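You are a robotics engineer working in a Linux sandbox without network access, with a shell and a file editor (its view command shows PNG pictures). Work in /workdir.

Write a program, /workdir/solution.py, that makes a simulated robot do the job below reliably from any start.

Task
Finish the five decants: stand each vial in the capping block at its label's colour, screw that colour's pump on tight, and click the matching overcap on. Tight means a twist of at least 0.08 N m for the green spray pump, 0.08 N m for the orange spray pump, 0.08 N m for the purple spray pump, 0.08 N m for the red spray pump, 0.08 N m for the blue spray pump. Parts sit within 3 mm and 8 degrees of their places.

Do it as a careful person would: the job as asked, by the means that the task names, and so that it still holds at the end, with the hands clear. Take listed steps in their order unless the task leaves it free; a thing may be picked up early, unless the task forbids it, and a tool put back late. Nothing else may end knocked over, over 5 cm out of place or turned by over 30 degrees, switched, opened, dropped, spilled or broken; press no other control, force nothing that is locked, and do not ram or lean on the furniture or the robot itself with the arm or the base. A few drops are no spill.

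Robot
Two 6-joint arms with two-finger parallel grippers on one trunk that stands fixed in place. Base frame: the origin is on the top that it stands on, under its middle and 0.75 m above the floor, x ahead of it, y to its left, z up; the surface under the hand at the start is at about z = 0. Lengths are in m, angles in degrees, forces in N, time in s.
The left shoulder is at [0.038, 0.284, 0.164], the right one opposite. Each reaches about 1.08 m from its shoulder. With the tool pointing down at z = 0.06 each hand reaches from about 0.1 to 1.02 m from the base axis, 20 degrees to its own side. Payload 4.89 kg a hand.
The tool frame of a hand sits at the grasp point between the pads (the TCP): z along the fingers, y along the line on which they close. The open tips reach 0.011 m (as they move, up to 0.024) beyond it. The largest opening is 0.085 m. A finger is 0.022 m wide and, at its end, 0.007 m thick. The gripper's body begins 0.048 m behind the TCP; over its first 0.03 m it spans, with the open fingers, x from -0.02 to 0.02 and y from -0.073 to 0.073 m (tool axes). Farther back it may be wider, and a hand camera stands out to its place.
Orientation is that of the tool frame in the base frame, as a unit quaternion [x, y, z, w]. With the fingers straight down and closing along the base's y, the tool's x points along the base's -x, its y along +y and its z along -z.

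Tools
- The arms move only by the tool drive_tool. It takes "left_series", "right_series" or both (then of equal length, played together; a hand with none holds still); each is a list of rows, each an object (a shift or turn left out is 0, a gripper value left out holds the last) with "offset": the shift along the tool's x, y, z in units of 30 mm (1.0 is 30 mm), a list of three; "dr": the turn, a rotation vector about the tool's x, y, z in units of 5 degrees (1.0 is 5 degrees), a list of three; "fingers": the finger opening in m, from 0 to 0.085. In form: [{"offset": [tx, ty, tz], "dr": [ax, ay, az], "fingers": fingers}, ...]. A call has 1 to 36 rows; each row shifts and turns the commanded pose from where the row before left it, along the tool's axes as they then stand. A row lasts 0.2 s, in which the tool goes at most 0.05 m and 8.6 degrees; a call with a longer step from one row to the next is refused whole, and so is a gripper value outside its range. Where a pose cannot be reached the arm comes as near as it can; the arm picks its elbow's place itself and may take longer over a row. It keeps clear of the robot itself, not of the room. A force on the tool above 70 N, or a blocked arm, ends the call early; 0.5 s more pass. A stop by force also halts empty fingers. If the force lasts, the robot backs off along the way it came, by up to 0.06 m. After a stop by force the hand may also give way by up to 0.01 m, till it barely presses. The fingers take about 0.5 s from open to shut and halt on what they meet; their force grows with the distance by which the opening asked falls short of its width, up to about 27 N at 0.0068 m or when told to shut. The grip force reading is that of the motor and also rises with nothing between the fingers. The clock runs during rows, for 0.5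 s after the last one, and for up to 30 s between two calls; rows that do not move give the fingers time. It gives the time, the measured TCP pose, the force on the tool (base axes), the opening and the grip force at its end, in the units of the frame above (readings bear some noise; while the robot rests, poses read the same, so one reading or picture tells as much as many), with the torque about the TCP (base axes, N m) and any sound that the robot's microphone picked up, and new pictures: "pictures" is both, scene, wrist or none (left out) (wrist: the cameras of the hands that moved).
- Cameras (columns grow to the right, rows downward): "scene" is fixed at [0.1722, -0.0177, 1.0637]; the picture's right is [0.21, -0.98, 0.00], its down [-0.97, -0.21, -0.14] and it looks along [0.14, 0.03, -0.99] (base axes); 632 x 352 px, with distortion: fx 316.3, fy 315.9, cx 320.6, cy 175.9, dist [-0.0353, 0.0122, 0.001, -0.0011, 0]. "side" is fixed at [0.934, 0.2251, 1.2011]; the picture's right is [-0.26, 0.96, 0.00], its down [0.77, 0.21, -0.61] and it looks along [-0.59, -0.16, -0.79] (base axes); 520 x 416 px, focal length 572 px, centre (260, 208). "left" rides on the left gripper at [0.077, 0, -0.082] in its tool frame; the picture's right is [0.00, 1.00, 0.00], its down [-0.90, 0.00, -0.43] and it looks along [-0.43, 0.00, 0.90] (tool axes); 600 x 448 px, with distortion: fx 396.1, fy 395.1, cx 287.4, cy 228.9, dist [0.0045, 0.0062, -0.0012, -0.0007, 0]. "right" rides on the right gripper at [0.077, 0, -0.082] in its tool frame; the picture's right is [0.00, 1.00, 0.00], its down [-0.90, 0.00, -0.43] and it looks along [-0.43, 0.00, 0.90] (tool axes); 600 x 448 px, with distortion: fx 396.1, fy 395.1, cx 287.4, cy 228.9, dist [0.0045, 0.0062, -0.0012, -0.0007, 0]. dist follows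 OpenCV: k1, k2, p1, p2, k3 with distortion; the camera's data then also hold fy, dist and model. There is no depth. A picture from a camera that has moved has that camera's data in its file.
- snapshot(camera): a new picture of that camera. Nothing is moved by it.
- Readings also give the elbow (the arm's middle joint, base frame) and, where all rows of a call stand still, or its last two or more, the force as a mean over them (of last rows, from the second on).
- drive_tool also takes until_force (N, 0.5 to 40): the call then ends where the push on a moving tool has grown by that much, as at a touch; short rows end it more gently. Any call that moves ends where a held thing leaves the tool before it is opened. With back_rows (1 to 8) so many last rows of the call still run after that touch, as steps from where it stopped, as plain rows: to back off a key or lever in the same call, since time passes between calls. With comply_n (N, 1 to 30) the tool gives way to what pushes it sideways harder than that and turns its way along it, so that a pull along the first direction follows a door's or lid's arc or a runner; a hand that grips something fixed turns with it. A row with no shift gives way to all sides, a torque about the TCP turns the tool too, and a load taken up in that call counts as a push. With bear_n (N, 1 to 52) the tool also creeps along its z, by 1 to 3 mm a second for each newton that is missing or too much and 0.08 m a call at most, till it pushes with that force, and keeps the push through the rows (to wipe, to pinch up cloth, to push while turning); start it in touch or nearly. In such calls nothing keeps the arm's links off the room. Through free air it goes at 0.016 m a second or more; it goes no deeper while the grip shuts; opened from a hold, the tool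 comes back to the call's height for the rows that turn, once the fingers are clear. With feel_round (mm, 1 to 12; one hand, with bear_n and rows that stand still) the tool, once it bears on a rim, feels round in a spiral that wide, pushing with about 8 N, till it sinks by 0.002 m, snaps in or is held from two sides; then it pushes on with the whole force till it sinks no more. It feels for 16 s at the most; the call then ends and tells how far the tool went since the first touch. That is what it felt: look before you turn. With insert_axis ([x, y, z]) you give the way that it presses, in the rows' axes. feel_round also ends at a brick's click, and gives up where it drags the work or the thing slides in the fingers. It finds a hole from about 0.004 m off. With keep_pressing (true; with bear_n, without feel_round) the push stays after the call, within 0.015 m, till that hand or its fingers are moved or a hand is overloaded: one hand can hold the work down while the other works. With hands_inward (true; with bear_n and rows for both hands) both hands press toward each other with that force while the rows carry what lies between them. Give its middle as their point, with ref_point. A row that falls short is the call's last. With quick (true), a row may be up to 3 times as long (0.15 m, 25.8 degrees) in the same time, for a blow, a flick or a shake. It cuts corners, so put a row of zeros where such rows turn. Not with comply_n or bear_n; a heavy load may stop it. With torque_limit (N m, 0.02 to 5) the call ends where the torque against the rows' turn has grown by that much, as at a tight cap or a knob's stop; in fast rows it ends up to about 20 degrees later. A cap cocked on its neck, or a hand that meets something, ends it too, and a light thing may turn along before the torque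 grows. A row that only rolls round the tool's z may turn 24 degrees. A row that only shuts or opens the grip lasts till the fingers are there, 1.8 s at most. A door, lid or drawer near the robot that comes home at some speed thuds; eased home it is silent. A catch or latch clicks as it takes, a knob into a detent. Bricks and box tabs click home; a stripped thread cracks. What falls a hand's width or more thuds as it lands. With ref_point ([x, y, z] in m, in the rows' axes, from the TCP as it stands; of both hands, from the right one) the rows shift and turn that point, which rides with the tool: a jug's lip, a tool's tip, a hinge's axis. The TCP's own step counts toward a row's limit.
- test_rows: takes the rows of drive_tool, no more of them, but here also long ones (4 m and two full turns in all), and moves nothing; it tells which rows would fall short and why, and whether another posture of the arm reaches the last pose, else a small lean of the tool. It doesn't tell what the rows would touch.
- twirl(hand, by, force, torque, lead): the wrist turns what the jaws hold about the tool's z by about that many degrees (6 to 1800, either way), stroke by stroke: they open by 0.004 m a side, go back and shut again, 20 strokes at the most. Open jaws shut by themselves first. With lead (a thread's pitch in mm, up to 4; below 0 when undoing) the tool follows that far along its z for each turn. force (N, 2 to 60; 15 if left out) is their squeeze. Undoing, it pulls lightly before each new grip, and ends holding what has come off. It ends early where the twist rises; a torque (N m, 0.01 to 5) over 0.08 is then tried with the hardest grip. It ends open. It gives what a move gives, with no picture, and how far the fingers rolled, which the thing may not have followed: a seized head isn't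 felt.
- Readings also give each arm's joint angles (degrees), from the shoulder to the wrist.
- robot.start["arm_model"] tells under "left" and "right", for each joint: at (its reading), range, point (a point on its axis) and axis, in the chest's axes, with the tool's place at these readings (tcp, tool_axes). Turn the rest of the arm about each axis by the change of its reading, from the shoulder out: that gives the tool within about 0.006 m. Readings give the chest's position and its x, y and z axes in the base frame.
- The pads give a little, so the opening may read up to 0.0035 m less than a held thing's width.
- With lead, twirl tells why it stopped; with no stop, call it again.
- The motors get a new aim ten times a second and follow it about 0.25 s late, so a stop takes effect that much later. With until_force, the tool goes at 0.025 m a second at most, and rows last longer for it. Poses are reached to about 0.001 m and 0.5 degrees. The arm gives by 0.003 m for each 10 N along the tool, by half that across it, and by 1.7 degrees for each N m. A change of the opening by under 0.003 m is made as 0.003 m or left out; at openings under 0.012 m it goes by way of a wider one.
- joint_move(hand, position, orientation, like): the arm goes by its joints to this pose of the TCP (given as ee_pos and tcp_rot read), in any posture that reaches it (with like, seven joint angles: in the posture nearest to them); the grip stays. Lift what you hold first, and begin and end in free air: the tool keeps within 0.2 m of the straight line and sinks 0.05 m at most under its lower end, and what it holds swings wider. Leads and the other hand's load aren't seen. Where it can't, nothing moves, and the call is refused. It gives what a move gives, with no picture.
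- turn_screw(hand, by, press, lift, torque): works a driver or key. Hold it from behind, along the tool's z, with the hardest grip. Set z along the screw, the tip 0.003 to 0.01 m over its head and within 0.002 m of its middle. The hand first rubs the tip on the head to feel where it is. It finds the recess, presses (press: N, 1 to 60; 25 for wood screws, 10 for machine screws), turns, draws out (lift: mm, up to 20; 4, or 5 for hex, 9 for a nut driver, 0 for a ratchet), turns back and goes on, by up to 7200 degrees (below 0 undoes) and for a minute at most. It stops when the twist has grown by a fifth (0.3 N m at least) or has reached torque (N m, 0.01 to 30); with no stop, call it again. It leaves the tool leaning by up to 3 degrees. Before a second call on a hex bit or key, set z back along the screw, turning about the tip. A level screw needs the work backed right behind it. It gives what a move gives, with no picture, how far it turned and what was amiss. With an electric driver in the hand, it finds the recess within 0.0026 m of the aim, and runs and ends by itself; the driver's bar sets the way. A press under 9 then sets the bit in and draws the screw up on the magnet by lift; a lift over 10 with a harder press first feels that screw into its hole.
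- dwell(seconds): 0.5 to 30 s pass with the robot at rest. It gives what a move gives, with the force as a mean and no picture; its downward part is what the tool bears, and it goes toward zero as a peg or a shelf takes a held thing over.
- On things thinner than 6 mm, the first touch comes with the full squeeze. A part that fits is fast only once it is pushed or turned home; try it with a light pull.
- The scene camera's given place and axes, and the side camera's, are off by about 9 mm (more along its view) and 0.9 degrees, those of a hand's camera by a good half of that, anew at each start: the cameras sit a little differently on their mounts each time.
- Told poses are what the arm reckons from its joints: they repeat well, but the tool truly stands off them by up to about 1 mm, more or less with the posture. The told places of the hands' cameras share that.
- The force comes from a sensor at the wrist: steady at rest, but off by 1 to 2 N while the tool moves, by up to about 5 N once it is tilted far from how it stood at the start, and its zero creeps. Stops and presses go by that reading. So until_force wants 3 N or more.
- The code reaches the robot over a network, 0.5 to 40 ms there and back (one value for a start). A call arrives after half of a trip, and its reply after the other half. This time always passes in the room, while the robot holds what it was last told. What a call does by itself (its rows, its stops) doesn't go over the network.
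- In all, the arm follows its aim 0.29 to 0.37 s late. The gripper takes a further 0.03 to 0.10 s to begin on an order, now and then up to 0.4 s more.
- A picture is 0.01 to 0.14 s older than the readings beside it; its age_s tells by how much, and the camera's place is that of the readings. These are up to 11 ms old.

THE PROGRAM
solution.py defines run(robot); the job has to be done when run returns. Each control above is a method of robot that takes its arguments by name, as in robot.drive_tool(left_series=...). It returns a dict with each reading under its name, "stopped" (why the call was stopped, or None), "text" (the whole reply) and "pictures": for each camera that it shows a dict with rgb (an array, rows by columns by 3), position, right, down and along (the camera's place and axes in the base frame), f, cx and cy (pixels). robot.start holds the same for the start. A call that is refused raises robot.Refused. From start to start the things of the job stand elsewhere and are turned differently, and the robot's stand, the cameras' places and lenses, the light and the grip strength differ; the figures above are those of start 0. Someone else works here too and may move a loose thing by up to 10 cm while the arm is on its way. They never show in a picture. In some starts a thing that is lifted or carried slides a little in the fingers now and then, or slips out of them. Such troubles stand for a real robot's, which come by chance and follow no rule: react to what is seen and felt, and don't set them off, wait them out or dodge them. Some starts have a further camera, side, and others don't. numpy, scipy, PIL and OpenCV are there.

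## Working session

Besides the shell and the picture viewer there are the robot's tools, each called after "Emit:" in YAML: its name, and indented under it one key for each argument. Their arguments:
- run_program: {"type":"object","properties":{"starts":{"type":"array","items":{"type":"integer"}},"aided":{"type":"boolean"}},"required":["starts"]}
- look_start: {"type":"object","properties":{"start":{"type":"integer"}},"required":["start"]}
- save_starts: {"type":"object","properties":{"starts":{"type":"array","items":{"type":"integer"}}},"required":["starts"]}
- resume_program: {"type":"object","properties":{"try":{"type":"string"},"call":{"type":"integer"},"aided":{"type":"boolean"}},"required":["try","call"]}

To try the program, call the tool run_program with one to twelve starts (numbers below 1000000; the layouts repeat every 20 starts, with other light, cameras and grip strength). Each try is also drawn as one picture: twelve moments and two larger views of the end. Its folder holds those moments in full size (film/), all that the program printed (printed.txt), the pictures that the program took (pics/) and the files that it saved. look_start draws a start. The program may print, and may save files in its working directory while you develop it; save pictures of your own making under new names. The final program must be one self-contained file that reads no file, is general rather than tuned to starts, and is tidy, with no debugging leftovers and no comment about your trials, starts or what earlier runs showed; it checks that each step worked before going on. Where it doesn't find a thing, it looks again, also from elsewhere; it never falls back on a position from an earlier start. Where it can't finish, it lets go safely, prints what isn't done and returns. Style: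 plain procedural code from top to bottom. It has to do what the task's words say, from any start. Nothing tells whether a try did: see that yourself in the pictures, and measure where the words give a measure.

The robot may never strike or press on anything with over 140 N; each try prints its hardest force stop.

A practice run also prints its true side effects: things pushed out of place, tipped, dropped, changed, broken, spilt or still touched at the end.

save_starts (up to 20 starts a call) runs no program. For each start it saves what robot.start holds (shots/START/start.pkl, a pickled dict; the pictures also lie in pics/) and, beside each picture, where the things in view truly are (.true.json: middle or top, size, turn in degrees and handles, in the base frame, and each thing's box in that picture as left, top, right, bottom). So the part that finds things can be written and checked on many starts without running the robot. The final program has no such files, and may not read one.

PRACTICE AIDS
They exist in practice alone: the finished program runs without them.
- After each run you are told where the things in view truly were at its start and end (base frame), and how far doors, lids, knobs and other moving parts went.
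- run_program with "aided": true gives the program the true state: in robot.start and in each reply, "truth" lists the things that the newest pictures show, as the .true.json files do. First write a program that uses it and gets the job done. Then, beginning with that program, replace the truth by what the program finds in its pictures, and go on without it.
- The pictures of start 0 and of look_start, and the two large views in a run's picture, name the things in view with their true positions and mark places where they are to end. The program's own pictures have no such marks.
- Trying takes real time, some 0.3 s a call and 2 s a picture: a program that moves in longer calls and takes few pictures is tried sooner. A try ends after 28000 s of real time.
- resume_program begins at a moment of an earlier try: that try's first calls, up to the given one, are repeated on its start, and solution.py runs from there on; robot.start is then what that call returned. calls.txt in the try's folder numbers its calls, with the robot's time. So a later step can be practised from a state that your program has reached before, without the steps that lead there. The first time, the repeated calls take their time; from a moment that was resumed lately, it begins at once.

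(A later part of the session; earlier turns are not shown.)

```bash
cd /workdir && cat src/e_parts.py src/f_find.py
```

```text
# ---------------------------------------------------------------- vials, pumps and overcaps

def part_at(kind, colour, place, turn):
    return SimpleNamespace(kind=kind, colour=colour, place=np.array(place, float), turn=turn)


def coloured_middle(kind):
    return UP * (np.mean(LABEL[1:]) if kind == 'vial' else SECTIONS[kind][-1][2] / 2)


def middle_of(part):
    return part.place + part.turn.apply(coloured_middle(part.kind))


def surface(kind):
    """Points on a part's coloured faces, with normals as long as the area they stand for."""
    cells = []
    if kind == 'vial':
        half, low, high = LABEL
        shares = np.linspace(-0.83, 0.83, 6)
        for out in map(heading, (0, 90, 180, 270)):
            cells += [(out * VIAL_HALF + np.cross(UP, out) * half * a + UP * (high - low) / 2 * b
                       + coloured_middle(kind), out) for a in shares for b in shares]
        return np.stack(cells, 1)
    outs = [heading(angle) for angle in range(0, 360, 30)]
    for radius, low, high in SECTIONS[kind]:
        count = int(np.ceil((high - low) / 0.004))
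        for z in low + (np.arange(count) + 0.5) * (high - low) / count:
            cells += [(out * radius + UP * z, out * radius * (high - low) / count / 2) for out in outs]
    for (radius, *ends), side in ((SECTIONS[kind][0], 0), (SECTIONS[kind][-1], 1)):
        cells += [(out * radius * share + UP * ends[side], UP * (2 * side - 1) * radius ** 2 / 8)
                  for out in outs for share in (0.5, 0.87)]
    return np.stack(cells, 1)


def outline(kind, eye):
    """Points, normals and tangents of the edges where a part's colour ends, seen from the eye."""
    edges = []
    if kind == 'vial':
        half, low, high = LABEL
        for out in map(heading, (0, 90, 180, 270)):
            middle = out * VIAL_HALF + coloured_middle(kind)
            if (eye - middle) @ out > 0.25 * np.linalg.norm(eye - middle):
                edges += rectangle_edges(middle, (np.cross(UP, out), UP), (half, (high - low) / 2),
                                         (6, 8))
        return np.stack(edges, 1) if edges else np.zeros((3, 0, 3))
    bearing = np.degrees(np.arctan2(eye[1], eye[0]))
    for radius, low, high in SECTIONS[kind]:
        for out in map(heading, bearing + np.arange(0, 360, 12)):
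            edges += [(out * radius + UP * z, out + UP * side, np.cross(UP, out))
                      for z, side in ((low, -1), (high, 1))]
        spread = np.degrees(np.arccos(min(radius / np.hypot(*eye[:2]), 1)))
        for out in map(heading, (bearing - spread, bearing + spread)):
            edges += [(out * radius + UP * z, out, UP) for z in np.arange(low + 0.001, high, 0.002)]
    points, outs, tangents = np.stack(edges, 1)
    normals = np.cross(tangents, points - eye)
    normals *= (np.sign((normals * outs).sum(1)) / np.linalg.norm(normals, axis=1))[:, None]
    rays = points + 0.0003 * normals - eye
    nearest = -(rays[:, :2] @ eye[:2]) / (rays[:, :2] ** 2).sum(1)
    free = np.ones(len(rays), bool)
    for radius, low, high in SECTIONS[kind]:
        ends = np.sort((np.array([[low], [high]]) - eye[2]) / (rays[:, 2] + 1e-12), 0)
        free &= np.hypot(*(eye[:2] + np.clip(nearest, *ends)[:, None] * rays[:, :2]).T) > radius
    return points[free], normals[free], tangents[free]


def likeness(views, part, places, turns):
    """For many poses at once, how much of the part's colour lies where its faces would show."""
    points, normals = surface(part.kind)
    spins = turns.as_matrix().transpose(0, 2, 1)
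    points, normals = points @ spins + places[:, None], normals @ spins
    total = np.zeros(len(places))
    for view in views:
        area = np.clip(((view.place - points) * normals).sum(2), 0, None)
        pixels = project(view, points)
        seen = sample(evidence(view, part.colour), pixels) * in_frame(view, pixels, 0)
        total += (area * seen).sum(1) / area.sum(1).mean()
    return total / len(views)


def search(views, part, frame, spread, tries=500):
    """The best match near the part's pose; spread is in m and degrees along the frame's axes."""
    random = np.random.default_rng(0)
    middle = coloured_middle(part.kind)
    steps = random.uniform(-1, 1, (tries, 6))
    for scale in np.geomspace(0.25, 0.02, 8):
        turns = Rotation.from_rotvec(frame.apply(steps[:, 3:] * spread[3:]), degrees=True) * part.turn
        places = middle_of(part) + frame.apply(steps[:, :3] * spread[:3]) - turns.apply(middle)
        ranks = np.argsort(-likeness(views, part, places, turns))
        steps = steps[random.choice(ranks[:tries // 12], 250)] + random.normal(0, scale, (250, 6))
        steps = np.clip(steps, -1, 1)
    return part_at(part.kind, part.colour, places[ranks[0]], turns[ranks[0]])


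def refine(views, part, prior, frame, trust):
    """Fit the part's outline to the pictures, trusting the prior pose to so many m and degrees.

    The result's support is the share of its outline that the pictures bear out.
    """
    def posed(x):
        turn = Rotation.from_rotvec(frame.apply(x[3:] * trust[3:]), degrees=True) * prior.turn
        middle = middle_of(prior) + frame.apply(x[:3] * trust[:3])
        return middle - turn.apply(coloured_middle(part.kind)), turn

    def errors(x):
        place, turn = posed(x)
        return np.concatenate([((project(view, turn.apply(points) + place) - pixels) * across).sum(1)
                               for view, points, pixels, across in found] + [x])

    place, turn = part.place, part.turn
    x = np.r_[frame.inv().apply(middle_of(part) - middle_of(prior)),
              frame.inv().apply((turn * prior.turn.inv()).as_rotvec(degrees=True))] / trust
    for reach in (4, 3, 2):
        found, expected = [], 0
        for view in views:
            points, normals, tangents = outline(part.kind, turn.inv().apply(view.place - place))
            if len(points):
                pixels, across, clear = find_edges(view, part.colour, turn.apply(points) + place,
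                                                   turn.apply(normals), turn.apply(tangents), reach)
                found.append((view, points[clear], pixels[clear], across[clear]))
                expected += in_frame(view, pixels).sum()
        x = least_squares(errors, x, loss='soft_l1', f_scale=0.5, x_scale='jac', max_nfev=15).x
        place, turn = posed(x)
    fitted = part_at(part.kind, part.colour, place, turn)
    fitted.support = (abs(errors(x)[:-6]) < 0.9).sum() / max(expected, 25)
    return fitted



# ---------------------------------------------------------------- finding the parts

def lean(part):
    return np.degrees(np.arccos(np.clip(part.turn.apply(UP)[2], -1, 1)))


def in_block(point):
    """Whether the point lies in the body of the block."""
    local = upright(-rig.block[3]).apply(point - rig.block[:3])
    return abs(local[0]) < 0.115 and abs(local[1]) < 0.037 and local[2] < 0.003


def borne_out(views, part):
    """Whether both the part's colour and its outline show where it is taken to be."""
    seeing = [view for view in views if in_frame(view, project(view, middle_of(part)), 15)]
    if len(seeing) < min(2, len(views)):
        return False
    part.colouring = likeness(seeing, part, part.place[None], Rotation.concatenate([part.turn]))[0]
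    return part.colouring > 0.25 and part.support > 0.5


def sightings(views, colour):
    """Points on which the views best agree that something small there has the colour."""
    haze = [cv2.GaussianBlur(evidence(view, colour), (0, 0), 4) for view in views]
    spots = []
    for view in views:
        for rim in blobs(view, colour):
            if 0.005 < np.ptp(on_level(view, rim, 0.04), axis=0).max() < 0.06:
                ray = np.concatenate([on_level(view, rim.mean(0), z)
                                      for z in np.arange(0.004, 0.08, 0.002)])
                votes = sum(sample(image, project(other, ray))
                            for other, image in zip(views, haze) if other is not view)
                spots.append((votes.max(), ray[votes.argmax()]))
    kept = []
    for _, spot in sorted(spots, key=lambda vote: -vote[0]):
        if not in_block(spot) and all(np.linalg.norm(spot - other) > 0.012 for other in kept):
            kept.append(spot)
    return kept[:5]


def standing_near(views, kind, colour, spot):
    """The part upright near the spot, on a level where it can rest, or None."""
    level = upright(0)
    guess = part_at(kind, colour, spot - coloured_middle(kind), level)
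    found = search(views, guess, level, np.array([0.014, 0.014, 0.014, 0, 0, 45 * (kind == 'vial')]))
    found = refine(views, found, found, level, np.array([0.003, 0.003, 0.003, 0.3, 0.3, 10]))
    rest = min(REST_LEVELS[kind], key=lambda z: abs(z - found.place[2]))
    if abs(rest - found.place[2]) > 0.004:
        return None
    prior = part_at(kind, colour, [*found.place[:2], rest], found.turn)
    return refine(views, prior, prior, level, np.array([0.003, 0.003, 0.0001, 0.2, 0.2, 10]))


def leaning_near(views, kind, colour, spot):
    """The part near the spot, however it leans."""
    level = upright(0)
    guess = part_at(kind, colour, spot - coloured_middle(kind), level)
    found = search(views, guess, level, np.array([0.014, 0.014, 0.014, 45, 45, 45 * (kind == 'vial')]),
                   tries=3000)
    found = search(views, found, level, np.array([0.003, 0.003, 0.003, 12, 12, 12]))
    return refine(views, found, found, level, np.array([0.003, 0.003, 0.003, 10, 10, 10]))


def identify(views, kind, colour, fits):
    """The part as the views best bear it out, or None."""
    found = [fit(views, kind, colour, spot) for spot in sightings(views, colour) for fit in fits]
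    for part in found:
        if part:
            note('cand', kind, colour, np.round(part.place * 1e3, 1), 'lean %.0f' % lean(part), 's %.2f' % part.support, borne_out(views, part), 'L %.2f' % getattr(part, 'colouring', -9))
    found = [part for part in found if part and borne_out(views, part)]
    return max(found, key=lambda part: part.support - 0.1 * (lean(part) > 4), default=None)


def look_round(target, tilt, distance):
    """Views of the target from several sides."""
    yaws = (180, 225, 270, 315) if rig.pose[3] < 250 else (315, 270, 225, 180)
    views = []
    for yaw in yaws:
        stops = route(viewpoint(np.array([*target[:2], 0.04]), yaw, tilt, distance))
        if stops:
            move(*stops, fingers=0.085, rest=1)
            tag('survey')
            views.append(look())
    return views


def survey(kinds, colours):
    """Look along the desk on either side of the block until these parts are known."""
    side = 1 if 'vial' in kinds else -1
    for offset in (0.23, 0.13, 0.33, 0.0, -0.15, -0.3):
        missing = [(kind, colour) for kind in kinds for colour in colours
                   if (kind, colour) not in rig.loose]
        if not missing:
            return
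        views = look_round([0.255, rig.block[1] + side * offset], *SURVEY_SIGHT[kinds[0]])
        for kind, colour in missing * (len(views) > 1):
            part = identify(views, kind, colour, [standing_near])
            if part:
                rig.loose[kind, colour] = part


def find_again(kind, colour, near):
    """Find a part that is no longer as it was: close to where it was last, then anywhere."""
    rig.loose.pop((kind, colour), None)
    views = look_round(near, SURVEY_SIGHT[kind][0], 0.23)
    part = len(views) > 1 and identify(views, kind, colour, [standing_near, leaning_near])
    if part:
        rig.loose[kind, colour] = part
    survey([kind], [colour])
```

```bash
cd /workdir && cat src/g_hand.py
```

```text
# ---------------------------------------------------------------- picking and placing

def in_tool(part):
    """A grip: the part's pose in the tool frame."""
    place, turn = tool_frame()
    return part_at(part.kind, part.colour, turn.inv().apply(part.place - place), turn.inv() * part.turn)


def in_hand(grip):
    place, turn = tool_frame()
    return part_at(grip.kind, grip.colour, place + turn.apply(grip.place), turn * grip.turn)


def usual_grip(kind, colour):
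    height, tilt, _ = GRASPS[kind]
    turn = attitude([0, 0, 0, 0, tilt, 0]).inv()
    return part_at(kind, colour, UP * PINCH - turn.apply(UP * height), turn)


def holding(grip, part):
    """The pose of the tool when, with this grip, it holds the part just so."""
    turn = part.turn * grip.turn.inv()
    return pose_of(part.place - turn.apply(grip.place), turn, 250)


def spins(part):
    """The part in all the ways that it can be turned about its axis and be the same."""
    return [part_at(part.kind, part.colour, part.place, part.turn * upright(angle))
            for angle in range(0, 360, 90 if part.kind == 'vial' else 15)]


def seated(kind, colour):
    """The part as it should sit in its decant."""
    return part_at(kind, colour, [*pocket(colour)[:2], SEAT_LEVEL[kind]], upright(rig.block[3]))


def neighbours(part):
    placed = [seated(kind, colour) for kind, colour in rig.placed if colour != part.colour]
    return placed + [other for name, other in rig.loose.items() if name != (part.kind, part.colour)]


def overhang(pose):
    """How far the hand stands out beyond the job's own things, where anything may be."""
    corners = pose[:3] + attitude(pose).apply(HAND_CORNERS)
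    x, y, z = corners.T
    return (max(x.max() - rig.bounds[0], 0) + max(rig.bounds[1] - y.min(), y.max() - rig.bounds[2], 0)
            + 3 * max(0.08 - z.min(), 0))


def awkwardness(pose, part):
    """A measure, in m, of how near the hand would come to other things; the less the better."""
    reach = GRASPS[part.kind][2] / 2 + 0.016
    gap = 0.006
    for other in neighbours(part):
        if abs(middle_of(other)[2] - middle_of(part)[2]) < 0.022:
            x, y, _ = abs(attitude(pose).inv().apply(middle_of(other) - pose[:3]))
            gap = min(gap, np.hypot(max(x - 0.011, 0), max(y - reach, 0)) - RADIUS[other.kind])
    return overhang(pose) - 3 * gap + abs(pose[3] - 235) * 5e-5


def ways_to_hold(grip, part):
    """The part's spins that the hand can reach with this grip, the roomiest first."""
    for spin in sorted(spins(part), key=lambda spin: awkwardness(holding(grip, spin), part)):
        pose = holding(grip, spin)
        clear = shifted(pose, spin.turn.apply(UP) * 0.05)
        stops = route(clear)
        if stops and reachable(stops + [pose]):
            yield spin


def fit_standing(view, part, spread):
    """The part from one view, taken to rest on the level where it was; None if it is not there."""
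    frame = upright(rig.pose[3])
    square = part.kind == 'vial'
    found = search([view], part, frame, np.array([spread, spread, 0, 0, 0, 10 * square]))
    prior = part_at(part.kind, part.colour, found.place, found.turn)
    found = refine([view], found, prior, frame, np.array([0.003, 0.003, 0.0001, 0.2, 0.2, 2]))
    ok = borne_out([view], found)
    note('standing', part.kind, part.colour, np.round(found.place * 1e3, 1), 'moved', np.round((found.place - part.place) * 1e3, 1), 's %.2f L %.2f' % (found.support, getattr(found, 'colouring', -9)))
    return found if ok else None


def check_grip(view):
    """See how the held part sits now: it may have slid down and swung between the pads."""
    if rig.reply['right_grip_width'] < 0.005:
        raise Trouble('it slipped out of the fingers')
    prior, frame = in_hand(rig.grip), upright(rig.pose[3])
    starts = prior, search([view], prior, frame, np.array([0.0005, 0.0005, 0.02, 0, 15, 0]))
    stayed, slid = (refine([view], start, prior, frame, np.array([5e-5, 5e-4, 0.02, 0.5, 15, 0.5]))
                    for start in starts)
    found = slid if slid.support > stayed.support + 0.12 else stayed
    slide = middle_of(found) - middle_of(prior)
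    note('grip', np.round(frame.inv().apply(slide) * 1e3, 1), np.round(frame.inv().apply((found.turn * prior.turn.inv()).as_rotvec(degrees=True)), 1), 's %.2f %.2f' % (stayed.support, slid.support))
    if found.support < 0.55 or np.linalg.norm(slide) < 0.0016:
        return
    if np.degrees((found.turn * prior.turn.inv()).magnitude()) < 3.5:
        found = part_at(prior.kind, prior.colour, prior.place + slide, prior.turn)
    note('SLID')
    rig.grip = in_tool(found)


def pick(kind, colour):
    """Take the part from where it is known to be and draw it clear."""
    grip, opening = usual_grip(kind, colour), GRASPS[kind][2]
    part = next(ways_to_hold(grip, rig.loose[kind, colour]), None)
    if part is None:
        raise Trouble('it is out of reach')
    axis = part.turn.apply(UP)
    travel(shifted(holding(grip, part), axis * 0.05), fingers=opening)
    tag('hover %s %s' % (kind, colour))
    part = fit_standing(look(), part, 0.008)
    if part is None:
        raise Trouble('it is no longer where it was')
    move(shifted(holding(grip, part), axis * 0.05))
    if creep(holding(grip, part), 5, 0.005):
        raise Trouble('the fingers met something on the way down')
    rig.loose[kind, colour] = part
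    if abs(set_fingers(0.0) - 2 * min(RADIUS[kind], VIAL_HALF)) > 0.004:
        raise Trouble('the fingers did not close on it')
    tag('held %s %s' % (kind, colour))
    held = fit_standing(look(), part, 0.002)
    rig.grip = in_tool(held or part)
    note('grasp', np.round((rig.grip.place - grip.place) * 1e3, 1))
    move(shifted(rig.pose, axis * ENTRY[kind]), step=0.01)


def track_block(view):
    """Keep up with the block, should it have been moved."""
    block = block_in(view)
    for yaw in (180, 270):
        if block is None:
            travel(viewpoint(np.array([0.22, rig.block[1], BLOCK_TOP]), yaw, 0, 0.34))
            block = block_in(look())
    if block is None:
        raise Trouble('the capping block is not to be seen')
    note('block', np.round((block - rig.block) * [1e3, 1e3, 1e3, 1], 2))
    rig.block = block


def come_over(kind, colour):
    """Bring the held part over its place in the block; gives the pose that it is to have there."""
    for _ in range(3):
        goal = next(ways_to_hold(rig.grip, seated(kind, colour)), None)
        if goal is None:
            raise Trouble('its place is out of reach')
        travel(raised(holding(rig.grip, goal), TRAVEL_Z))
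        tag('over %s %s' % (kind, colour))
        view = look()
        check_grip(view)
        track_block(view)
        now = min(spins(seated(kind, colour)), key=lambda spin: (spin.turn * goal.turn.inv()).magnitude())
        if np.linalg.norm(now.place - goal.place) < 0.005 and np.allclose(view.tcp, tool_frame()[0], atol=0.002):
            return now
    raise Trouble('the capping block does not stay put')


def lower_into(goal):
    """Lower the held part into its seat, feeling for the way in; tells whether it got there."""
    kind = goal.kind
    move(shifted(holding(rig.grip, goal), UP * (ENTRY[kind] + 0.02)), step=0.02, rest=1)
    line = holding(rig.grip, goal)
    note('aim error', np.round((tool_frame()[0] - line[:3])[:2] * 1e3, 1))
    for feels_left in (2, 1, 0):
        touched = creep(raised(line, holding(rig.grip, goal)[2] - 0.004), 3.5, 0.005)
        tag('down %s %s' % (kind, goal.colour))
        check_grip(look())
        height = in_hand(rig.grip).place[2] - goal.place[2]
        note('height %.1f' % (height * 1e3), touched)
        if height < SEAT_TOLERANCE[kind] and (touched or kind == 'overcap'):
            return True
        if touched and feels_left:
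            drive([], rest=2, bear_n=5, feel_round=3,
                  insert_axis=tool_frame()[1].inv().apply(-UP).tolist())
            line = rig.pose
            move(shifted(line, UP * 0.002))
    return False


def let_go():
    """Open a little and draw the hand up and away from the part."""
    set_fingers(min(GRASPS[rig.grip.kind][2], rig.reply['right_grip_width'] + 0.010))
    rig.grip = None
    move(shifted(rig.pose, UP * 0.025), step=0.015)
    move(raised(rig.pose, max(rig.pose[2], 0.14)), rest=1)


def sits_in_place(kind, colour):
    """Whether the part shows in its decant, seen from where the hand is."""
    tag('after %s %s' % (kind, colour))
    view, goal, frame = look(), seated(kind, colour), upright(rig.pose[3])
    block = block_in(view)
    if block is not None:
        note('block', np.round((block - rig.block) * [1e3, 1e3, 1e3, 1], 2))
        rig.block, goal = block, seated(kind, colour)
    prior = part_at(kind, colour, goal.place + UP * SEAT_TOLERANCE[kind] * 0.3, goal.turn)
    found = search([view], prior, frame, np.array([0.001, 0.001, SEAT_TOLERANCE[kind], 3, 3, 0]))
    found = refine([view], found, prior, frame, np.array([0.0005, 0.0005, 0.01, 2, 2, 1]))
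    ok = borne_out([view], found) or found.support > 0.55
    note('sits', np.round(frame.inv().apply(found.place - goal.place) * 1e3, 1), 'lean %.1f' % lean(found), 's %.2f L %.2f' % (found.support, getattr(found, 'colouring', -9)))
    return ok


def place(kind, colour):
    """Seat the held part in its decant and let go of it."""
    for _ in range(4):
        if lower_into(come_over(kind, colour)):
            return let_go()
        move(shifted(rig.pose, UP * ENTRY[kind]), step=0.01)
    raise Trouble('it does not go in')


def put_back():
    """Return the held part to where it was taken from."""
    home = rig.loose[rig.grip.kind, rig.grip.colour]
    travel(raised(holding(rig.grip, home), TRAVEL_Z))
    check_grip(look())
    lower_into(home)
    let_go()


def back_off():
    """After a step that went wrong, get the hand empty and up into free air."""
    take_reading(rig.reply)
    if rig.grip and rig.reply['right_grip_width'] > 0.005:
        return put_back()
    if 0.005 < rig.reply['right_grip_width'] < 0.024:
        set_fingers(rig.reply['right_grip_width'] + 0.010)
    rig.grip = None
    move(raised(rig.pose, max(rig.pose[2], TRAVEL_Z)), step=0.02)


def bring(kind, colour):
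    """Fetch a part and seat it in its decant, finding it anew whenever it is lost."""
    for _ in range(5):
        if (kind, colour) not in rig.loose:
            raise Trouble('the %s is not to be found' % kind)
        try:
            pick(kind, colour)
            place(kind, colour)
            if not sits_in_place(kind, colour):
                raise Trouble('it does not show in its place')
            del rig.loose[kind, colour]
            rig.placed.append((kind, colour))
            return
        except Trouble as trouble:
            print('%s %s: %s; trying again' % (colour, kind, trouble))
            note('TROUBLE', trouble)
            back_off()
            find_again(kind, colour, rig.pose[:3])
    raise Trouble('the %s could not be put in place' % kind)
```

```bash
cd /workdir && cat src/h_cap.py src/z_main.py src/dev.py rep.py off.py
```

```text
# ---------------------------------------------------------------- screwing and clicking

def over_axis(colour, z, yaw):
    return np.array([*pocket(colour)[:2], z, yaw, 0, 0])


def room_to_turn(colour, z, sweeps):
    """The yaws between which the hand can turn over the pocket with the most room."""
    for sweep in sweeps:
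        def cost(middle):
            return abs(middle - 235) * 5e-5 + max(overhang(over_axis(colour, z, middle + share * sweep))
                                                  for share in np.linspace(-0.5, 0.5, 7))
        for middle in sorted(range(130, 380, 20), key=cost):
            first, last = (over_axis(colour, z, middle + side * sweep / 2) for side in (1, -1))
            stops = route(raised(first, 0.14))
            if stops and reachable(stops + [first, last]):
                return first[3], last[3]
    raise Trouble('the hand has no room over the pocket')


def settle_over(colour, yaw, fingers):
    """Come over the pocket with the hand upright, by a fresh look at the block."""
    for _ in range(3):
        goal = over_axis(colour, 0.14, yaw)
        if np.linalg.norm(rig.pose[:2] - goal[:2]) < 0.01:
            move(goal, fingers=fingers, rest=1)
        else:
            travel(goal, fingers=fingers)
        tag('settle ' + colour)
        track_block(look())
        if np.linalg.norm(rig.pose[:2] - pocket(colour)[:2]) < 0.004:
            return move(over_axis(colour, 0.12, yaw))
    raise Trouble('the capping block does not stay put')


def twist():
    return rig.reply['right_wrist_torque'][2]


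def stroke(colour, z, last, zero):
    """Turn the gripped pump toward the last yaw; gives the twist that it held, if it resisted."""
    while rig.pose[3] > last + 16:
        goal = over_axis(colour, z, last + 12)
        if not drive(way(rig.pose, [goal], turn=7.0), torque_limit=0.06)['stopped']:
            break
        held = []
        while len(held) < 3 and max(held, default=0) < WELL_TIGHT:
            drive([rig.pose - [0, 0, 0, 4, 0, 0]], rest=3)
            held.append(twist() - zero)
        note('resists', np.round(held, 2))
        if max(held) > 0.06:
            return max(held)
    return 0


def screw_on(colour):
    """Turn the pump clockwise, stroke by stroke, until the wrist feels it tight."""
    z = SEAT_LEVEL['pump'] + GRASPS['pump'][0] + PINCH - 0.0005
    first, last = room_to_turn(colour, z, (140, 105, 70))
    settle_over(colour, first, GRASPS['pump'][2])
    if creep(over_axis(colour, z, first), 5, 0.005):
        raise Trouble('the fingers met something beside the pump')
    turned, twists = 0, [0]
    while turned < 900 and max(twists) < WELL_TIGHT and np.count_nonzero(twists) < 3:
        move(over_axis(colour, z, first), rest=3)
        zero = twist()
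        if abs(set_fingers(0.0) - 2 * RADIUS['pump']) > 0.003:
            raise Trouble('the fingers did not close on the pump')
        twists.append(stroke(colour, z - 0.0015, last, zero))
        turned += first - rig.pose[3]
        note('turned %.0f' % turned, np.round(twists, 2))
        set_fingers(0.021)
    move(raised(rig.pose, 0.14), step=0.02)
    if max(twists) < TIGHT + 0.02:
        raise Trouble('the pump does not come tight')


def click_on(colour):
    """Press the overcap home with the shut fingers until it is heard to snap."""
    home = SEAT_LEVEL['overcap'] + SECTIONS['overcap'][-1][2] + FINGERTIPS
    yaw = rig.pose[3]
    for force in (25, 32, 40):
        move(over_axis(colour, 0.14, yaw))
        set_fingers(0.0)
        move(over_axis(colour, home + 0.015, yaw))
        creep(raised(rig.pose, home - 0.004), 3, 0.003)
        heard = rig.reply['text']
        creep(raised(rig.pose, home - 0.016), force, 0.001)
        heard += rig.reply['text']
        move(raised(rig.pose, 0.14), step=0.02)
        if 'snap' in heard:
            return
    raise Trouble('the overcap does not click on')


# ---------------------------------------------------------------- the job

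def take_stock():
    """Find all the parts, and note how far the job's own things reach."""
    survey(['pump', 'overcap'], COLOURS)
    survey(['vial'], COLOURS)
    spots = np.array([part.place for part in rig.loose.values()] + [pocket(colour) for colour in COLOURS])
    rig.bounds = spots[:, 0].max() + 0.04, spots[:, 1].min() - 0.02, spots[:, 1].max() + 0.02


def run(robot):
    rig.robot, rig.loose, rig.placed, rig.grip = robot, {}, [], None
    take_reading(robot.start)
    undone = {}
    try:
        make_room()
        calibrate()
        note('mount', np.round(rig.mount[:3] * 1e3, 2), np.round(np.degrees(rig.mount[3:]), 2), np.round(rig.block, 4), rig.order)
        take_stock()
        for kind, fasten in (('vial', None), ('pump', screw_on), ('overcap', click_on)):
            for colour in COLOURS:
                if colour in undone:
                    continue
                try:
                    note('=====', kind, colour)
                    bring(kind, colour)
                    if fasten:
                        fasten(colour)
                except Trouble as trouble:
                    undone[colour] = trouble
                    note('FAILED', trouble)
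                    back_off()
        travel(viewpoint(rig.block[:3], 230, -10, 0.3), fingers=0.085)
        tag('end'); look()
    except (Trouble, robot.Refused) as trouble:
        print('Stopped with the job not done:', trouble)
        note('STOPPED', trouble)
    for colour, trouble in undone.items():
        print('Not done: the %s decant: %s' % (colour, trouble))


# ================= development wrapper (not part of the final program)
import pickle as _pickle, time as _time, traceback as _tb
DEV = SimpleNamespace(n=0, truth={}, tag='', recs=[], log=None, shown={})
def note(*a): print('   >>', *a, file=DEV.log, flush=True)
def tag(t): DEV.tag = t
def _truth(r):
    for t in r.get('truth', []):
        DEV.truth[t['name']] = t
        key = (tuple(t['centre']), t['yaw'], t['tilt'])
        old = DEV.shown.get(t['name'])
        if old is None or np.abs(np.subtract(old[0], key[0])).max() > 0.0011 or abs(old[2] - key[2]) > 1 or abs(wrap(old[1] - key[1])) > 2:
            DEV.shown[t['name']] = key
            rel = ''
            if DEV.n and np.linalg.norm(np.array(t['centre']) - rig.reply['right_ee_pos']) < 0.05:
                rel = 'rel' + str(np.round((np.array(t['centre']) - rig.reply['right_ee_pos']) * 1e3, 1).tolist())
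            print('      T', t['name'], np.round(np.array(t['centre']) * 1e3).astype(int).tolist(), t['yaw'], t['tilt'], rel, file=DEV.log)
class _Proxy:
    def __init__(s, robot): s._r = robot; s.start = robot.start; s.Refused = robot.Refused
    def __getattr__(s, name):
        fn = getattr(s._r, name)
        def call(**k):
            r = fn(**k); DEV.n += 1
            if name == 'test_rows':
                if 'every row' not in r['text']: print(f"#{DEV.n} test", r['text'][:170].replace('\n', ' '), file=DEV.log)
            elif name == 'snapshot':
                print(f"#{DEV.n} pic {DEV.tag}", file=DEV.log); _truth(r)
                p = {a: b for a, b in r['pictures'][k['camera']].items() if a != 'rgb'}
                DEV.recs.append(dict(n=DEV.n, tag=DEV.tag, pic=p, reply={a: b for a, b in rig.reply.items() if a.startswith('right_')}, truth=r.get('truth'),
                                     mount=getattr(rig, 'mount', None), cast=getattr(rig, 'cast', None), block=getattr(rig, 'block', None), order=getattr(rig, 'order', None)))
                DEV.tag = ''
            else:
                M = Rotation.from_quat(r['right_tcp_rot']).as_matrix()
                extra = [l for l in r['text'].split('\n') if not l.startswith(('left_', 'right_', 'chest', 'clock', 'stopped')) and 'joints allow' not in l]
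                opts = {a: b for a, b in k.items() if 'series' not in a and a != 'hand'}
                print(f"#{DEV.n} {r['clock']:.0f}s {name[:5]} {opts or ''} {np.round(np.array(r['right_ee_pos']) * 1e3, 1).tolist()} yaw={np.degrees(np.arctan2(M[1, 0], M[0, 0])) % 360:.1f} z={np.round(np.degrees(M[:2, 2]), 1).tolist()} F={r['right_ft_force']} Tz={r['right_wrist_torque'][2]} w={r['right_grip_width'] * 1e3:.1f} {r['stopped'] or ''} {extra or ''}".replace(', ', ','), file=DEV.log, flush=True)
            return r
        return call
_run = run
def run(robot):
    DEV.log = open('log.txt', 'w'); t0 = _time.time(); _truth(robot.start)
    try:
        _run(_Proxy(robot))
    except Exception:
        print(_tb.format_exc()[-700:]); note(_tb.format_exc())
    finally:
        _pickle.dump(DEV.recs, open('recs.pkl', 'wb')); note('real time', round(_time.time() - t0), 'cpu', round(_time.process_time()))
import sys,re,glob
for run in sys.argv[1:]:
  for d in sorted(glob.glob("runs/%03d_start%s"%(int(run.split('.')[0]),run.split('.')[1] if '.' in run else '*'))):
    print('##',d); line=''
    L=open(d+'/log.txt').read().split('\n'); pg=None
    for l in L:
        m=re.match(r'\s+>> (.*)',l)
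        if 'feel_round' in l: line+=' FEEL'; continue
        if 'left the tool' in l: line+=' LEFT(%s)'%l[:60]
        if 'heard' in l and 'snap' not in l: line+=' '+re.search(r'heard.*',l)[0]
        if not m: continue
        t=m[1]
        if t.startswith('====='):
            w=t.split(); line+=('\n' if w[2]=='green' else ' |')+' '+w[1][0].upper()+w[2][0]+':'
        elif t.startswith('height'): line+=' h'+'%.0f'%float(t.split()[1])
        elif t.startswith('grip'): pg=t
        elif t.startswith('SLID'): line+=' SLID'+re.sub(r'\s+',' ',pg[4:])
        elif t.startswith('turned'): line+=' t'+t.split()[1]
        elif t.startswith('resists'): line+=' r'+re.sub(r'\s+',',',t[8:].replace('0.','.'))
        elif t.startswith(('standing','sits')):
            s,Lk=map(float,re.search(r's (\S+) L (\S+)',t).groups())
            if s<0.6 or Lk<0.35: line+=' %s(s%.2f,L%.2f)'%(t[:3],s,Lk)
        elif t.startswith('block'):
            v=list(map(float,t[t.index('[')+1:-1].split()))
            if max(map(abs,v))>1.2: line+=' B'+str([round(x,1) for x in v])
        elif t.startswith(('TROUBLE','FAILED','STOPPED','real','Traceback','NOTE')): line+=' <'+t+'>'
    print(line.strip('\n'))
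import glob,pickle,os,sys,numpy as np,cv2
from PIL import Image,ImageDraw
import solution as S
from solution import *
np.set_printoptions(precision=2,suppress=True,linewidth=170)
if os.path.exists("v/a.png"): os.remove("v/a.png")
VN=dict(zip(COLOURS,('citrus','amber','violet','cedar','marine')))
def tname(kind,c): return {'vial':VN[c]+' decant vial','pump':c+' spray pump','cap':c+' overcap'}[kind]
def rdir(run): return glob.glob("runs/%03d_start%s"%(int(str(run).split(".")[0]),str(run).split(".")[1] if "." in str(run) else "*"))[0]
def recs(run):
    d=rdir(run); R=pickle.load(open(d+'/recs.pkl','rb'))
    fs=sorted((f for f in glob.glob(d+'/pics/*.png') if not os.path.basename(f).startswith('000')),key=lambda f:int(os.path.basename(f).split('_')[0]))
    assert len(fs)>=len(R),(len(fs),len(R))
    fs=fs[len(fs)-len(R):]
    last=None
    for r,f in zip(R[::-1],fs[::-1]):
        r['file']=f; r["run"]=run
        r['T']={t['name']:t for t in (r['truth'] or [])}
    return R
def view(r,mount=None):
    rig.reply=r['reply']; rig.order=r['order']; rig.block=r['block']
    rig.mount=r['mount'] if mount is None else mount
    v=camera_view({**r['pic'],'rgb':np.array(Image.open(r['file']).convert('RGB'))})
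    return remounted(v,rig.mount)
def sheet(ims,cols,out='v/a.png',labels=None,sc=1):
    ims=[Image.fromarray(np.ascontiguousarray(i)) for i in ims]
    ims=[i.resize((int(i.width*sc),int(i.height*sc)),Image.BICUBIC) for i in ims]
    w=max(i.width for i in ims);h=max(i.height for i in ims)
    W=Image.new('RGB',(w*cols,h*((len(ims)+cols-1)//cols)))
    for k,im in enumerate(ims):
        if labels: ImageDraw.Draw(im).text((3,3),str(labels[k]),fill=(255,255,0))
        W.paste(im,((k%cols)*w,(k//cols)*h))
    W.save(out)
_cal={}
def prep(run):
    R=recs(run); f=rdir(run)+'/cal.pkl'
    if R[-1].get('cast') is None:
        if not os.path.exists(f):
            for r in R: r['order']=R[-1]['order']
            rig.cast=np.zeros(2,'f4')
            use=[r for r in R[1:] if r['tag']=='' and r['n']<40] + ([r for r in R if r['n'] in(68,168,45)] if str(run)=='12' else [])
            x=solve_mount([view(r,np.zeros(6)) for r in use]); rig.block=x[6:]
            vs=[view(r,x[:6]) for r in use]; rig.block=x[6:]; pickle.dump((x,colour_cast(vs)),open(f,'wb'))
        x,cast=pickle.load(open(f,'rb'))
        for r in R: r['mount']=x[:6]; r['order']=R[-1]['order']; r['cast']=cast
    rig.cast=R[-1]['cast']
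    return R
KIND={'vial':'vial','pump':'pump','cap':'overcap','overcap':'overcap'}
def tpart(r,kind,c):
    t=r['T'].get(tname('cap' if kind=='overcap' else kind,c))
    if t is None: return None
    z=t['centre'][2]+{'vial':-0.0275,'pump':0.0043,'overcap':-0.0135}[kind]
    p=part_at(kind,c,[*t['centre'][:2],z],Rotation.from_euler('z',t['yaw'],degrees=True)); p.tilt=t['tilt']; return p
def overlay(v,p,sc=4,half=45,gamma=0.7):
    c=project(v,p.place+p.turn.apply(coloured_middle(p.kind))).round().astype(int)
    im=cv2.warpAffine(v.rgb,np.array([[sc,0,-(c[0]-half)*sc],[0,sc,-(c[1]-half)*sc]],float),(2*half*sc,2*half*sc),flags=cv2.INTER_CUBIC)
    im=(255*(np.clip(im,0,255)/255)**gamma).astype('u1')
    P,N,T=outline(p.kind,p.turn.inv().apply(v.place-p.place))
    if len(P):
        W=p.turn.apply(P)+p.place; px,_,ok=find_edges(v,p.colour,W,p.turn.apply(N),p.turn.apply(T),2)
        for q in project(v,W): cv2.circle(im,tuple(((q-c+half)*sc).round().astype(int).tolist()),1,(0,255,255),-1)
        for q in px[ok]: cv2.circle(im,tuple(((q-c+half)*sc).round().astype(int).tolist()),1,(255,255,255),-1)
    return im
I=Rotation.identity()
if __name__=='__main__':
    # off.py cols scale crop|- run:n,n,n ...
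    cols,sc,crop=int(sys.argv[1]),float(sys.argv[2]),sys.argv[3]; ims=[];lab=[]
    for a in sys.argv[4:]:
        run,ns=a.split(':'); R=recs(run)
        for n in ns.split(','):
            for r in R:
                if (n.isdigit() and r['n']==int(n)) or (not n.isdigit() and n.replace('_',' ') in r['tag']):
                    im=Image.open(r['file']).convert('RGB')
                    if crop!='-': im=im.crop(tuple(map(int,crop.split(','))))
                    ims.append(np.array(im)); lab.append(f"{run}#{r['n']} {r['tag']}")
    sheet(ims,cols,labels=lab,sc=sc)
```

```bash
cd /workdir && python rep.py 19 | cut -c1-900; ls runs; awk '/===== overcap green/{f=1} /===== overcap purple/{f=0} f' runs/019_start6/log.txt | cut -c1-220
```

```text
## runs/019_start10
 Vg: h0 | Vo: h0 sit(s1.00,L-0.13) | Vp: h-0 | Vr: h-0 | Vb: h-0
 Pg: h4 FEEL SLID [ 0. -0.1 2. ] [ 1.7 -0.4 0. ] s 0.89 0.90 h0 t128 t256 r[.1,.09,.11] t371 r[.05,.06,.04] r[-.01,.14] t398 | Po: h5 FEEL SLID [0. 0.3 1.8] [ 0.2 -1.7 0. ] s 0.80 0.57 h0 t128 t256 r[.01,.04,.04] r[.05,.11,.13] t382 r[-.02,.15] t393 | Pp: h4 FEEL h-1 t128 t256 r[.08,.12,.14] t362 | Pr: h4 FEEL h-1 t128 t256 r[.11,.13,.09] t362 r[.12,.12,.14] t378 | Pb: h-0 <FAILED the capping block does not stay put>
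 Og: h10 | Oo: h10 sit(s0.59,L0.48) | Op: <TROUBLE it is out of reach> <TROUBLE it is out of reach> <TROUBLE it is out of reach> <TROUBLE it is out of reach> <TROUBLE it is out of reach> <FAILED the overcap could not be put in place> | Or: h10 <real time 782 cpu 88>
## runs/019_start17
 Vg: h19 FEEL h0 | Vo: h19 FEEL h-0 sit(s0.61,L-0.95) | Vp: h-0 | Vr: h-0 sit(s0.93,L-0.18) | Vb: SLID [-0. -0.1 -2.3] [0.1 1.2 0. ] s 0.43 0.89 h0
 Pg: h4 FEEL h-2 t128 t256 r[.,.07,.06] t357 r[.01,.07,.08] t372 r[.02,.03,.07] t386 <FAILED the pump does not come tight> | Po: h-1 t128 t256 r[.01,.13,.14] t360 | Pp: h-0 t128 t256 r[.,.1,.13] t357 r[.,.13,.13] t373 r[.01,.12,.1,] t394 | Pr: h2 sit(s0.43,L0.36) <TROUBLE it does not show in its place> h-0 t128 t256 r[-.01,.03,.04] r[.13,.13,.13] t385 r[.11,.12,.12] t398 r[-.01,.14] t409 | Pb: h-1 t128 t256 r[.07,.1,.11] t354 r[-.01,.13,.12] t370 r[.01,.14] t383 | Oo: h1 sit(s0.87,L0.24) | Op: h0 | Or: h0 | Ob: h0 <real time 969 cpu 59>
## runs/019_start19
 Vg: sta(s0.50,L0.88) <TROUBLE it is no longer where it was> sta(s0.54,L0.92) h18 FEEL h-0 B[0.3, -0.6, 0.1, 359.6] | Vo: B[-0.3, -0.0, -0.0, -359.9] h-0 B[-0.0, 0.3, 0.2, 360.0] sit(s0.75,L-0.87) | Vp: B[0.1, -0.0, -0.1, -360.0] h-0 | Vr: h-0 sit(s0.93,L0.04) | Vb: h0
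 Pg: h4 FEEL h-1 B[0.2, -45.1, 0.3, 0.0] <FAILED the fingers did not close on the pump> | Po: h-4 h-4 h-4 h-4 h-4 h-4 h-4 h-4 h-4 h-4 h-4 h-4 <TROUBLE it does not go in> h-0 h-4 h-4 h-4 h-4 h-5 h-5 h-4 h-4 h-4 h-4 h-5 h-5 <TROUBLE it does not go in> h-1 h-4 h-4 h-4 h-4 h-4 h-4 h-5 h-5 h-5 h-5 h-5 h-5 <TROUBLE it does not go in> h8 FEEL SLID [-0. 0. 1.7] [-0.4 -0. -0. ] s 0.62 0.70 h0 h-4 h-4 h-4 h-5 h-5 h-5 h-4 h-4 h-4 h-5 h-5 h-5 <TROUBLE it does not go in> h-0 h-4 h-4 h-4 h-4 h-4 h-4 h-5 h-5 h-5 h-5 h-5 h-5 <TROUBLE it does not go in> h-0 <FAILED the pump could not be put in place> | Pp: B[0.1, 45.1, 0.1, 359.9] B[-0.1, -0.3, 0.0, -359.9] h0 B[0.1, -44.7, -0.2, 360.0] B[-0.1, -0.1, 0.1, -360.1] <FAILED the fingers did not close on the pump> | Pr: h-4 h-4 h-4 h-4 h-4 h-4 B[-0.4, -0.0, 0.2, 360.0] h-5 h-5 h-5 h-5 h-5 h-5 <TROUBLE it does not go in> h-1 B[0.3, 0.2, -0.2, -360.0] h-4 h-4 h
## runs/019_start6
 Vg: SLID [ 0. 0. -16.4] [0.1 8.3 0. ] s 0.50 0.82 h4 FEEL h-3 | Vo: SLID [-0. 0.1 -3.2] [-0.1 0.5 -0. ] s 0.46 0.79 h1 sit(s0.79,L-0.77) | Vp: SLID [0. 0.1 1.8] [0. 4.3 0. ] s 0.64 0.54 h2 | Vr: h19 FEEL h0 sit(s0.86,L0.16) | Vb: h-0
 Pg: h-1 t128 t256 r[.,.07,.06] t360 r[.05,.14] t370 | Po: h4 FEEL h-1 t128 t256 r[.06,.07,.09] t364 r[.01,.08,.1,] t377 r[.07,.05,.07] t390 | Pp: h5 FEEL h-1 t128 t256 r[.,.09,.1,] t359 r[.,.14] t376 | Pr: h4 FEEL h-2 t128 t256 r[.09,.11,.13] t364 r[.01,.05,.07] t377 r[.02,.09,.09] t391 | Pb: h-0 t128 t256 r[-.02,.12,.14] t361
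 Og: h10 | Oo: sta(s0.67,L0.31) h0 | Op: h0 | Or: h9 | Ob: sta(s0.45,L0.90) h1 <real time 773 cpu 55>
002_start0
003_start0
004_start0
005_start0
006_start0
007_start0
008_start0
009_start0
010_start0
011_start4
012_start1
013_start2
013_start3
013_start5
013_start6
014_start6
015_start3
016_start2
017_start10
017_start14
017_start17
017_start19
017_start4
017_start6
018_start14
018_start6
019_start10
019_start17
019_start19
019_start6
020_start17
021_start17
   >> ===== overcap green
#456 697s drive  [236.0,-147.1,101.8] yaw=122.0 z=[0.6,-0.1] F=[-0.4,-0.1,0.5] Tz=-0.01 w=27.2  
#457 pic hover overcap green
      T marine decant vial [240, 194, 40] -118.0 0 
      T blue spray pump [240, 194, 56] -55.0 0 
   >> standing overcap green [ 235.7 -147.2   19.9] moved [ 0.4 -0.2  0. ] s 0.91 L 0.91
#458 698s drive  [236.0,-147.1,101.8] yaw=122.0 z=[0.6,-0.1] F=[-0.4,0.2,0.4] Tz=0.0 w=27.2  
#459 701s drive {'until_force': 5} [235.8,-147.4,51.9] yaw=122.0 z=[0.6,-0.2] F=[-0.1,-0.1,0.2] Tz=0.01 w=27.2  
#460 702s drive  [235.8,-147.4,51.9] yaw=122.0 z=[0.6,-0.2] F=[-0.4,0.4,0.1] Tz=0.01 w=16.0  
#461 pic held overcap green
   >> standing overcap green [ 236.8 -147.2   19.9] moved [1. 0. 0.] s 0.84 L 0.99
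   >> grasp [-0.1  0.7 -0. ]
#462 704s drive  [235.9,-147.2,83.7] yaw=122.0 z=[0.6,-0.2] F=[0.0,0.4,-0.3] Tz=-0.02 w=16.0  
#466 708s drive  [169.4,35.8,165.0] yaw=230.6 z=[0.3,-0.0] F=[-0.6,-0.3,0.3] Tz=-0.01 w=16.0  
#467 pic over overcap green
      T green overcap [169, 36, 147] 19.0 1 rel[-0.4, 0.2, -18.0]
   >> grip [-0.   0.1  0.8] [0.2 0.2 0. ] s 0.86 0.88
   >> block [ 0.06 -0.06 -0.36  0.02]
#468 710s drive  [169.9,36.4,144.3] yaw=231.1 z=[0.3,-0.0] F=[-0.3,0.3,0.1] Tz=-0.02 w=16.0  
   >> aim error [ 0.4 -0.3]
#469 713s drive {'until_force': 3.5} [170.0,36.9,101.8] yaw=231.1 z=[0.3,-0.0] F=[-0.5,0.6,1.1] Tz=0.0 w=16.0 stopped in row 12 (right hand): the force on the tool changed by as much as was asked; the commanded pose now 
#470 pic down overcap green
      T green overcap [169, 37, 84] 19.0 0 rel[-1.0, 0.1, -17.8]
   >> grip [-0.   0.2  0.9] [-0. -1. -0.] s 0.67 0.61
   >> height 9.8 True
#471 714s drive  [169.9,36.9,101.8] yaw=231.1 z=[0.3,-0.0] F=[-0.6,0.1,0.4] Tz=-0.01 w=25.9  
#472 716s drive  [169.5,36.6,126.9] yaw=231.1 z=[0.3,0.1] F=[-0.3,0.2,-0.1] Tz=-0.02 w=25.9  
#473 717s drive  [169.8,36.5,139.9] yaw=231.1 z=[0.3,0.1] F=[-0.7,0.0,-0.2] Tz=-0.03 w=25.9  
#474 pic after overcap green
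      T green overcap [169, 37, 74] 26.0 0 
   >> block [ 0.39  0.03 -0.02 -0.03]
   >> sits [-0.5  0.4  1. ] lean 0.4 s 0.90 L 0.96
#475 718s drive  [168.7,37.1,139.6] yaw=231.1 z=[-0.0,0.4] F=[-0.2,0.1,-0.1] Tz=-0.04 w=25.9  
#476 719s drive  [168.7,37.1,139.6] yaw=231.1 z=[-0.0,0.4] F=[0.1,0.4,-0.2] Tz=-0.03 w=0.0  
#477 720s drive  [169.1,37.6,126.0] yaw=231.1 z=[-0.0,0.4] F=[-0.2,0.3,0.7] Tz=0.0 w=0.0  
#478 722s drive {'until_force': 3} [169.0,37.6,111.8] yaw=231.1 z=[-0.0,0.4] F=[-0.1,0.2,1.3] Tz=-0.01 w=0.0 stopped in row 8 (right hand): the force on the tool changed by as much as was asked; the commanded pose now li
#479 725s drive {'until_force': 25} [169.5,38.1,110.9] yaw=231.1 z=[-0.1,0.3] F=[-0.7,-0.3,3.5] Tz=-0.01 w=0.0 stopped in row 14 (right hand): the force on the tool changed by as much as was asked; the commanded pose now
#480 726s drive  [169.0,37.7,139.1] yaw=231.1 z=[-0.0,0.4] F=[-0.4,0.5,0.0] Tz=-0.03 w=0.0  
   >> ===== overcap orange
#484 729s drive  [234.7,-36.8,101.5] yaw=227.8 z=[0.0,0.0] F=[-0.2,0.1,0.1] Tz=0.01 w=26.8  
#485 pic hover overcap orange
   >> standing overcap orange [234.4 -35.6  19.8] moved [ 0.2  0.4 -0. ] s 0.91 L 0.83
#486 730s drive  [234.6,-36.9,101.6] yaw=227.8 z=[0.0,0.0] F=[-0.4,0.2,0.1] Tz=0.0 w=26.8  
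#487 732s drive {'until_force': 5} [234.5,-36.2,51.3] yaw=227.8 z=[0.0,0.0] F=[-0.2,0.3,0.6] Tz=0.01 w=26.8  
#488 733s drive  [234.5,-36.2,51.2] yaw=227.3 z=[0.0,0.0] F=[-0.2,0.0,0.5] Tz=0.02 w=15.7  
#489 pic held overcap orange
   >> standing overcap orange [234.4 -35.5  19.8] moved [ 0.  0. -0.] s 0.67 L 0.31
   >> grasp [-0.4  0.5 -0.6]
#490 735s drive  [234.4,-36.4,83.9] yaw=227.3 z=[0.0,0.0] F=[-0.3,0.2,0.0] Tz=-0.02 w=15.7  
#494 738s drive  [187.5,75.6,164.8] yaw=229.7 z=[0.4,-0.1] F=[-0.4,0.2,-0.1] Tz=-0.02 w=15.7  
#495 pic over overcap orange
      T orange overcap [187, 75, 147] -87.0 1 rel[-0.5, -0.6, -17.8]
   >> grip [-0.  -0.2  0.2] [ 0.1  0.9 -0. ] s 0.58 0.44
   >> block [-0.32  0.21  0.27  0.03]
#496 740s drive  [187.0,76.1,143.0] yaw=230.2 z=[0.4,0.0] F=[-0.3,0.2,0.2] Tz=-0.01 w=15.7  
   >> aim error [ 0.1 -0. ]
#497 743s drive {'until_force': 3.5} [187.7,76.1,91.8] yaw=230.2 z=[0.4,-0.1] F=[-0.5,0.3,1.9] Tz=-0.01 w=15.7 stopped in row 13 (right hand): the force on the tool changed by as much as was asked; the commanded pose now
#498 pic down overcap orange
      T orange overcap [187, 76, 74] -87.0 0 rel[-0.7, -0.1, -17.8]
   >> grip [-0.  -0.3  0. ] [ 0.3  0.4 -0. ] s 0.62 0.60
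   >> height 0.4 True
#499 744s drive  [187.7,76.1,91.8] yaw=230.2 z=[0.4,-0.1] F=[-0.4,-0.2,0.4] Tz=-0.02 w=25.6  
#500 746s drive  [187.1,75.8,116.8] yaw=230.2 z=[0.1,-0.3] F=[-0.5,0.1,0.0] Tz=-0.02 w=25.6  
#501 747s drive  [187.4,75.6,140.3] yaw=230.2 z=[0.1,-0.3] F=[0.2,-0.1,0.1] Tz=-0.03 w=25.6  
#502 pic after overcap orange
   >> block [ 0.12  0.13 -0.01  0.  ]
   >> sits [-0.8  0.6 -0.2] lean 0.4 s 0.88 L 0.54
#503 748s drive  [186.9,76.9,140.2] yaw=230.2 z=[-0.2,-0.1] F=[0.0,0.3,-0.2] Tz=-0.01 w=25.6  
#504 749s drive  [187.0,77.0,140.2] yaw=230.2 z=[-0.3,0.0] F=[-0.1,0.0,0.0] Tz=0.0 w=0.0  
#505 750s drive  [186.5,76.6,125.4] yaw=230.2 z=[-0.3,0.0] F=[-0.1,0.1,0.5] Tz=-0.02 w=0.0  
#506 752s drive {'until_force': 3} [187.3,77.4,111.8] yaw=230.2 z=[-0.3,0.0] F=[-0.1,0.3,1.6] Tz=-0.01 w=0.0 stopped in row 8 (right hand): the force on the tool changed by as much as was asked; the commanded pose now li
#507 755s drive {'until_force': 25} [187.4,77.1,110.7] yaw=230.3 z=[-0.3,0.1] F=[-0.6,1.1,3.4] Tz=0.0 w=0.0 stopped in row 15 (right hand): the force on the tool changed by as much as was asked; the commanded pose now li
#508 756s drive  [187.1,76.5,139.4] yaw=230.2 z=[-0.3,0.0] F=[-0.4,0.1,0.1] Tz=-0.04 w=0.0  
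```

```bash
cd /workdir && grep -h "until_force': 25" runs/019_start*/log.txt | cut -c1-60,150-700 | head -8; grep -h "heard" runs/0*/log.txt | sed 's/.*heard/heard/' | sort | uniq -c | sort -rn | head; ls runs/019_start6; cat runs/019_start6/printed.txt | head; cat t13.py | head -40
```

```text
#461 664s drive {'until_force': 25} [299.6,83.8,110.3] yaw=1e on the tool changed by as much as was asked; the commanded pose now lies on the row's line,as far along as the tool got ['heard: snap']
#489 695s drive {'until_force': 25} [273.8,49.3,110.4] yaw=2e on the tool changed by as much as was asked; the commanded pose now lies on the row's line,as far along as the tool got ['heard: snap']
#1023 839s drive {'until_force': 25} [222.0,-19.5,110.1] yawe on the tool changed by as much as was asked; the commanded pose now lies on the row's line,as far along as the tool got ['heard: snap']
#527 765s drive {'until_force': 25} [196.0,112.8,110.2] yaw=ce on the tool changed by as much as was asked; the commanded pose now lies on the row's line,as far along as the tool got ['heard: snap']
#555 804s drive {'until_force': 25} [208.5,71.4,110.1] yaw=2e on the tool changed by as much as was asked; the commanded pose now lies on the row's line,as far along as the tool got ['heard: snap']
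#583 836s drive {'until_force': 25} [221.9,30.9,110.5] yaw=2 on the tool changed by as much as was asked; the commanded pose now lies on the row's line,as far along as the tool got ['heard: snap']
#611 868s drive {'until_force': 25} [234.0,-10.7,110.4] yaw=e on the tool changed by as much as was asked; the commanded pose now lies on the row's line,as far along as the tool got ['heard: snap']
#1197 1434s drive {'until_force': 25} [130.5,38.9,110.5] yawrce on the tool changed by as much as was asked; the commanded pose now lies on the row's line,as far along as the tool got ['heard: snap']
     25 heard: snap']
calls.txt
film
film.png
log.txt
pics
printed.txt
recs.pkl
solution.py
from off import *
ims=[]; A={}
tx=float(sys.argv[1])
for run in sys.argv[2:]:
    R=prep(run); ref=None
    for r in R:
        w=r['tag'].split()
        if not w or w[0] not in('held','over','down','lifted') or r['reply']['right_grip_width']<0.005: continue
        v=view(r); rig.pose=tool_pose(); F=upright(rig.pose[3])
        if w[0]=='held':
            K=KIND[w[1]]; c=w[2]; t=tpart(r,K,c)
            if t is None: ref=None; continue
            if K=='vial': t.turn=F
            t.place[2]=min(REST_LEVELS[K],key=lambda z:abs(z-t.place[2]))
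            a=refine([v],search([v],t,F,np.array([.002,.002,0,0,0,0])),t,F,np.array([0.003, 0.003, 0.0001, 0.2, 0.2, 2]))
            grip=in_tool(a); ref=None
        elif ref is None: continue
        prior=in_hand(grip)
        p=search([v],prior,F,np.array([.0005,.0005,.018,0,14,0]))
        q=refine([v],p,prior,F,np.array([tx,.0005,.02,.5,15,.5])); borne_out([v],q)
        if ref is None: ref=in_tool(q); base=prior
        else: base=in_hand(ref)
        d=F.inv().apply(middle_of(q)-middle_of(base))*1e3; a=F.inv().apply((q.turn*base.turn.inv()).as_rotvec(degrees=True))
        A.setdefault((K,w[0]=='held'),[]).append([d[0],d[2],a[1]])
        if abs(d[2])>1.3 or abs(a[1])>3.5 or q.support<0.55: print(run,K,c,f"{w[0][0]} {d[0]:4.1f}{d[2]:6.1f}{a[1]:5.1f}° s{q.support:.1f} L{q.colouring:.1f}")
for k,a in A.items(): print(k,len(a),np.median(a,0),np.percentile(abs(np.array(a)-np.median(a,0)),80,axis=0))
```

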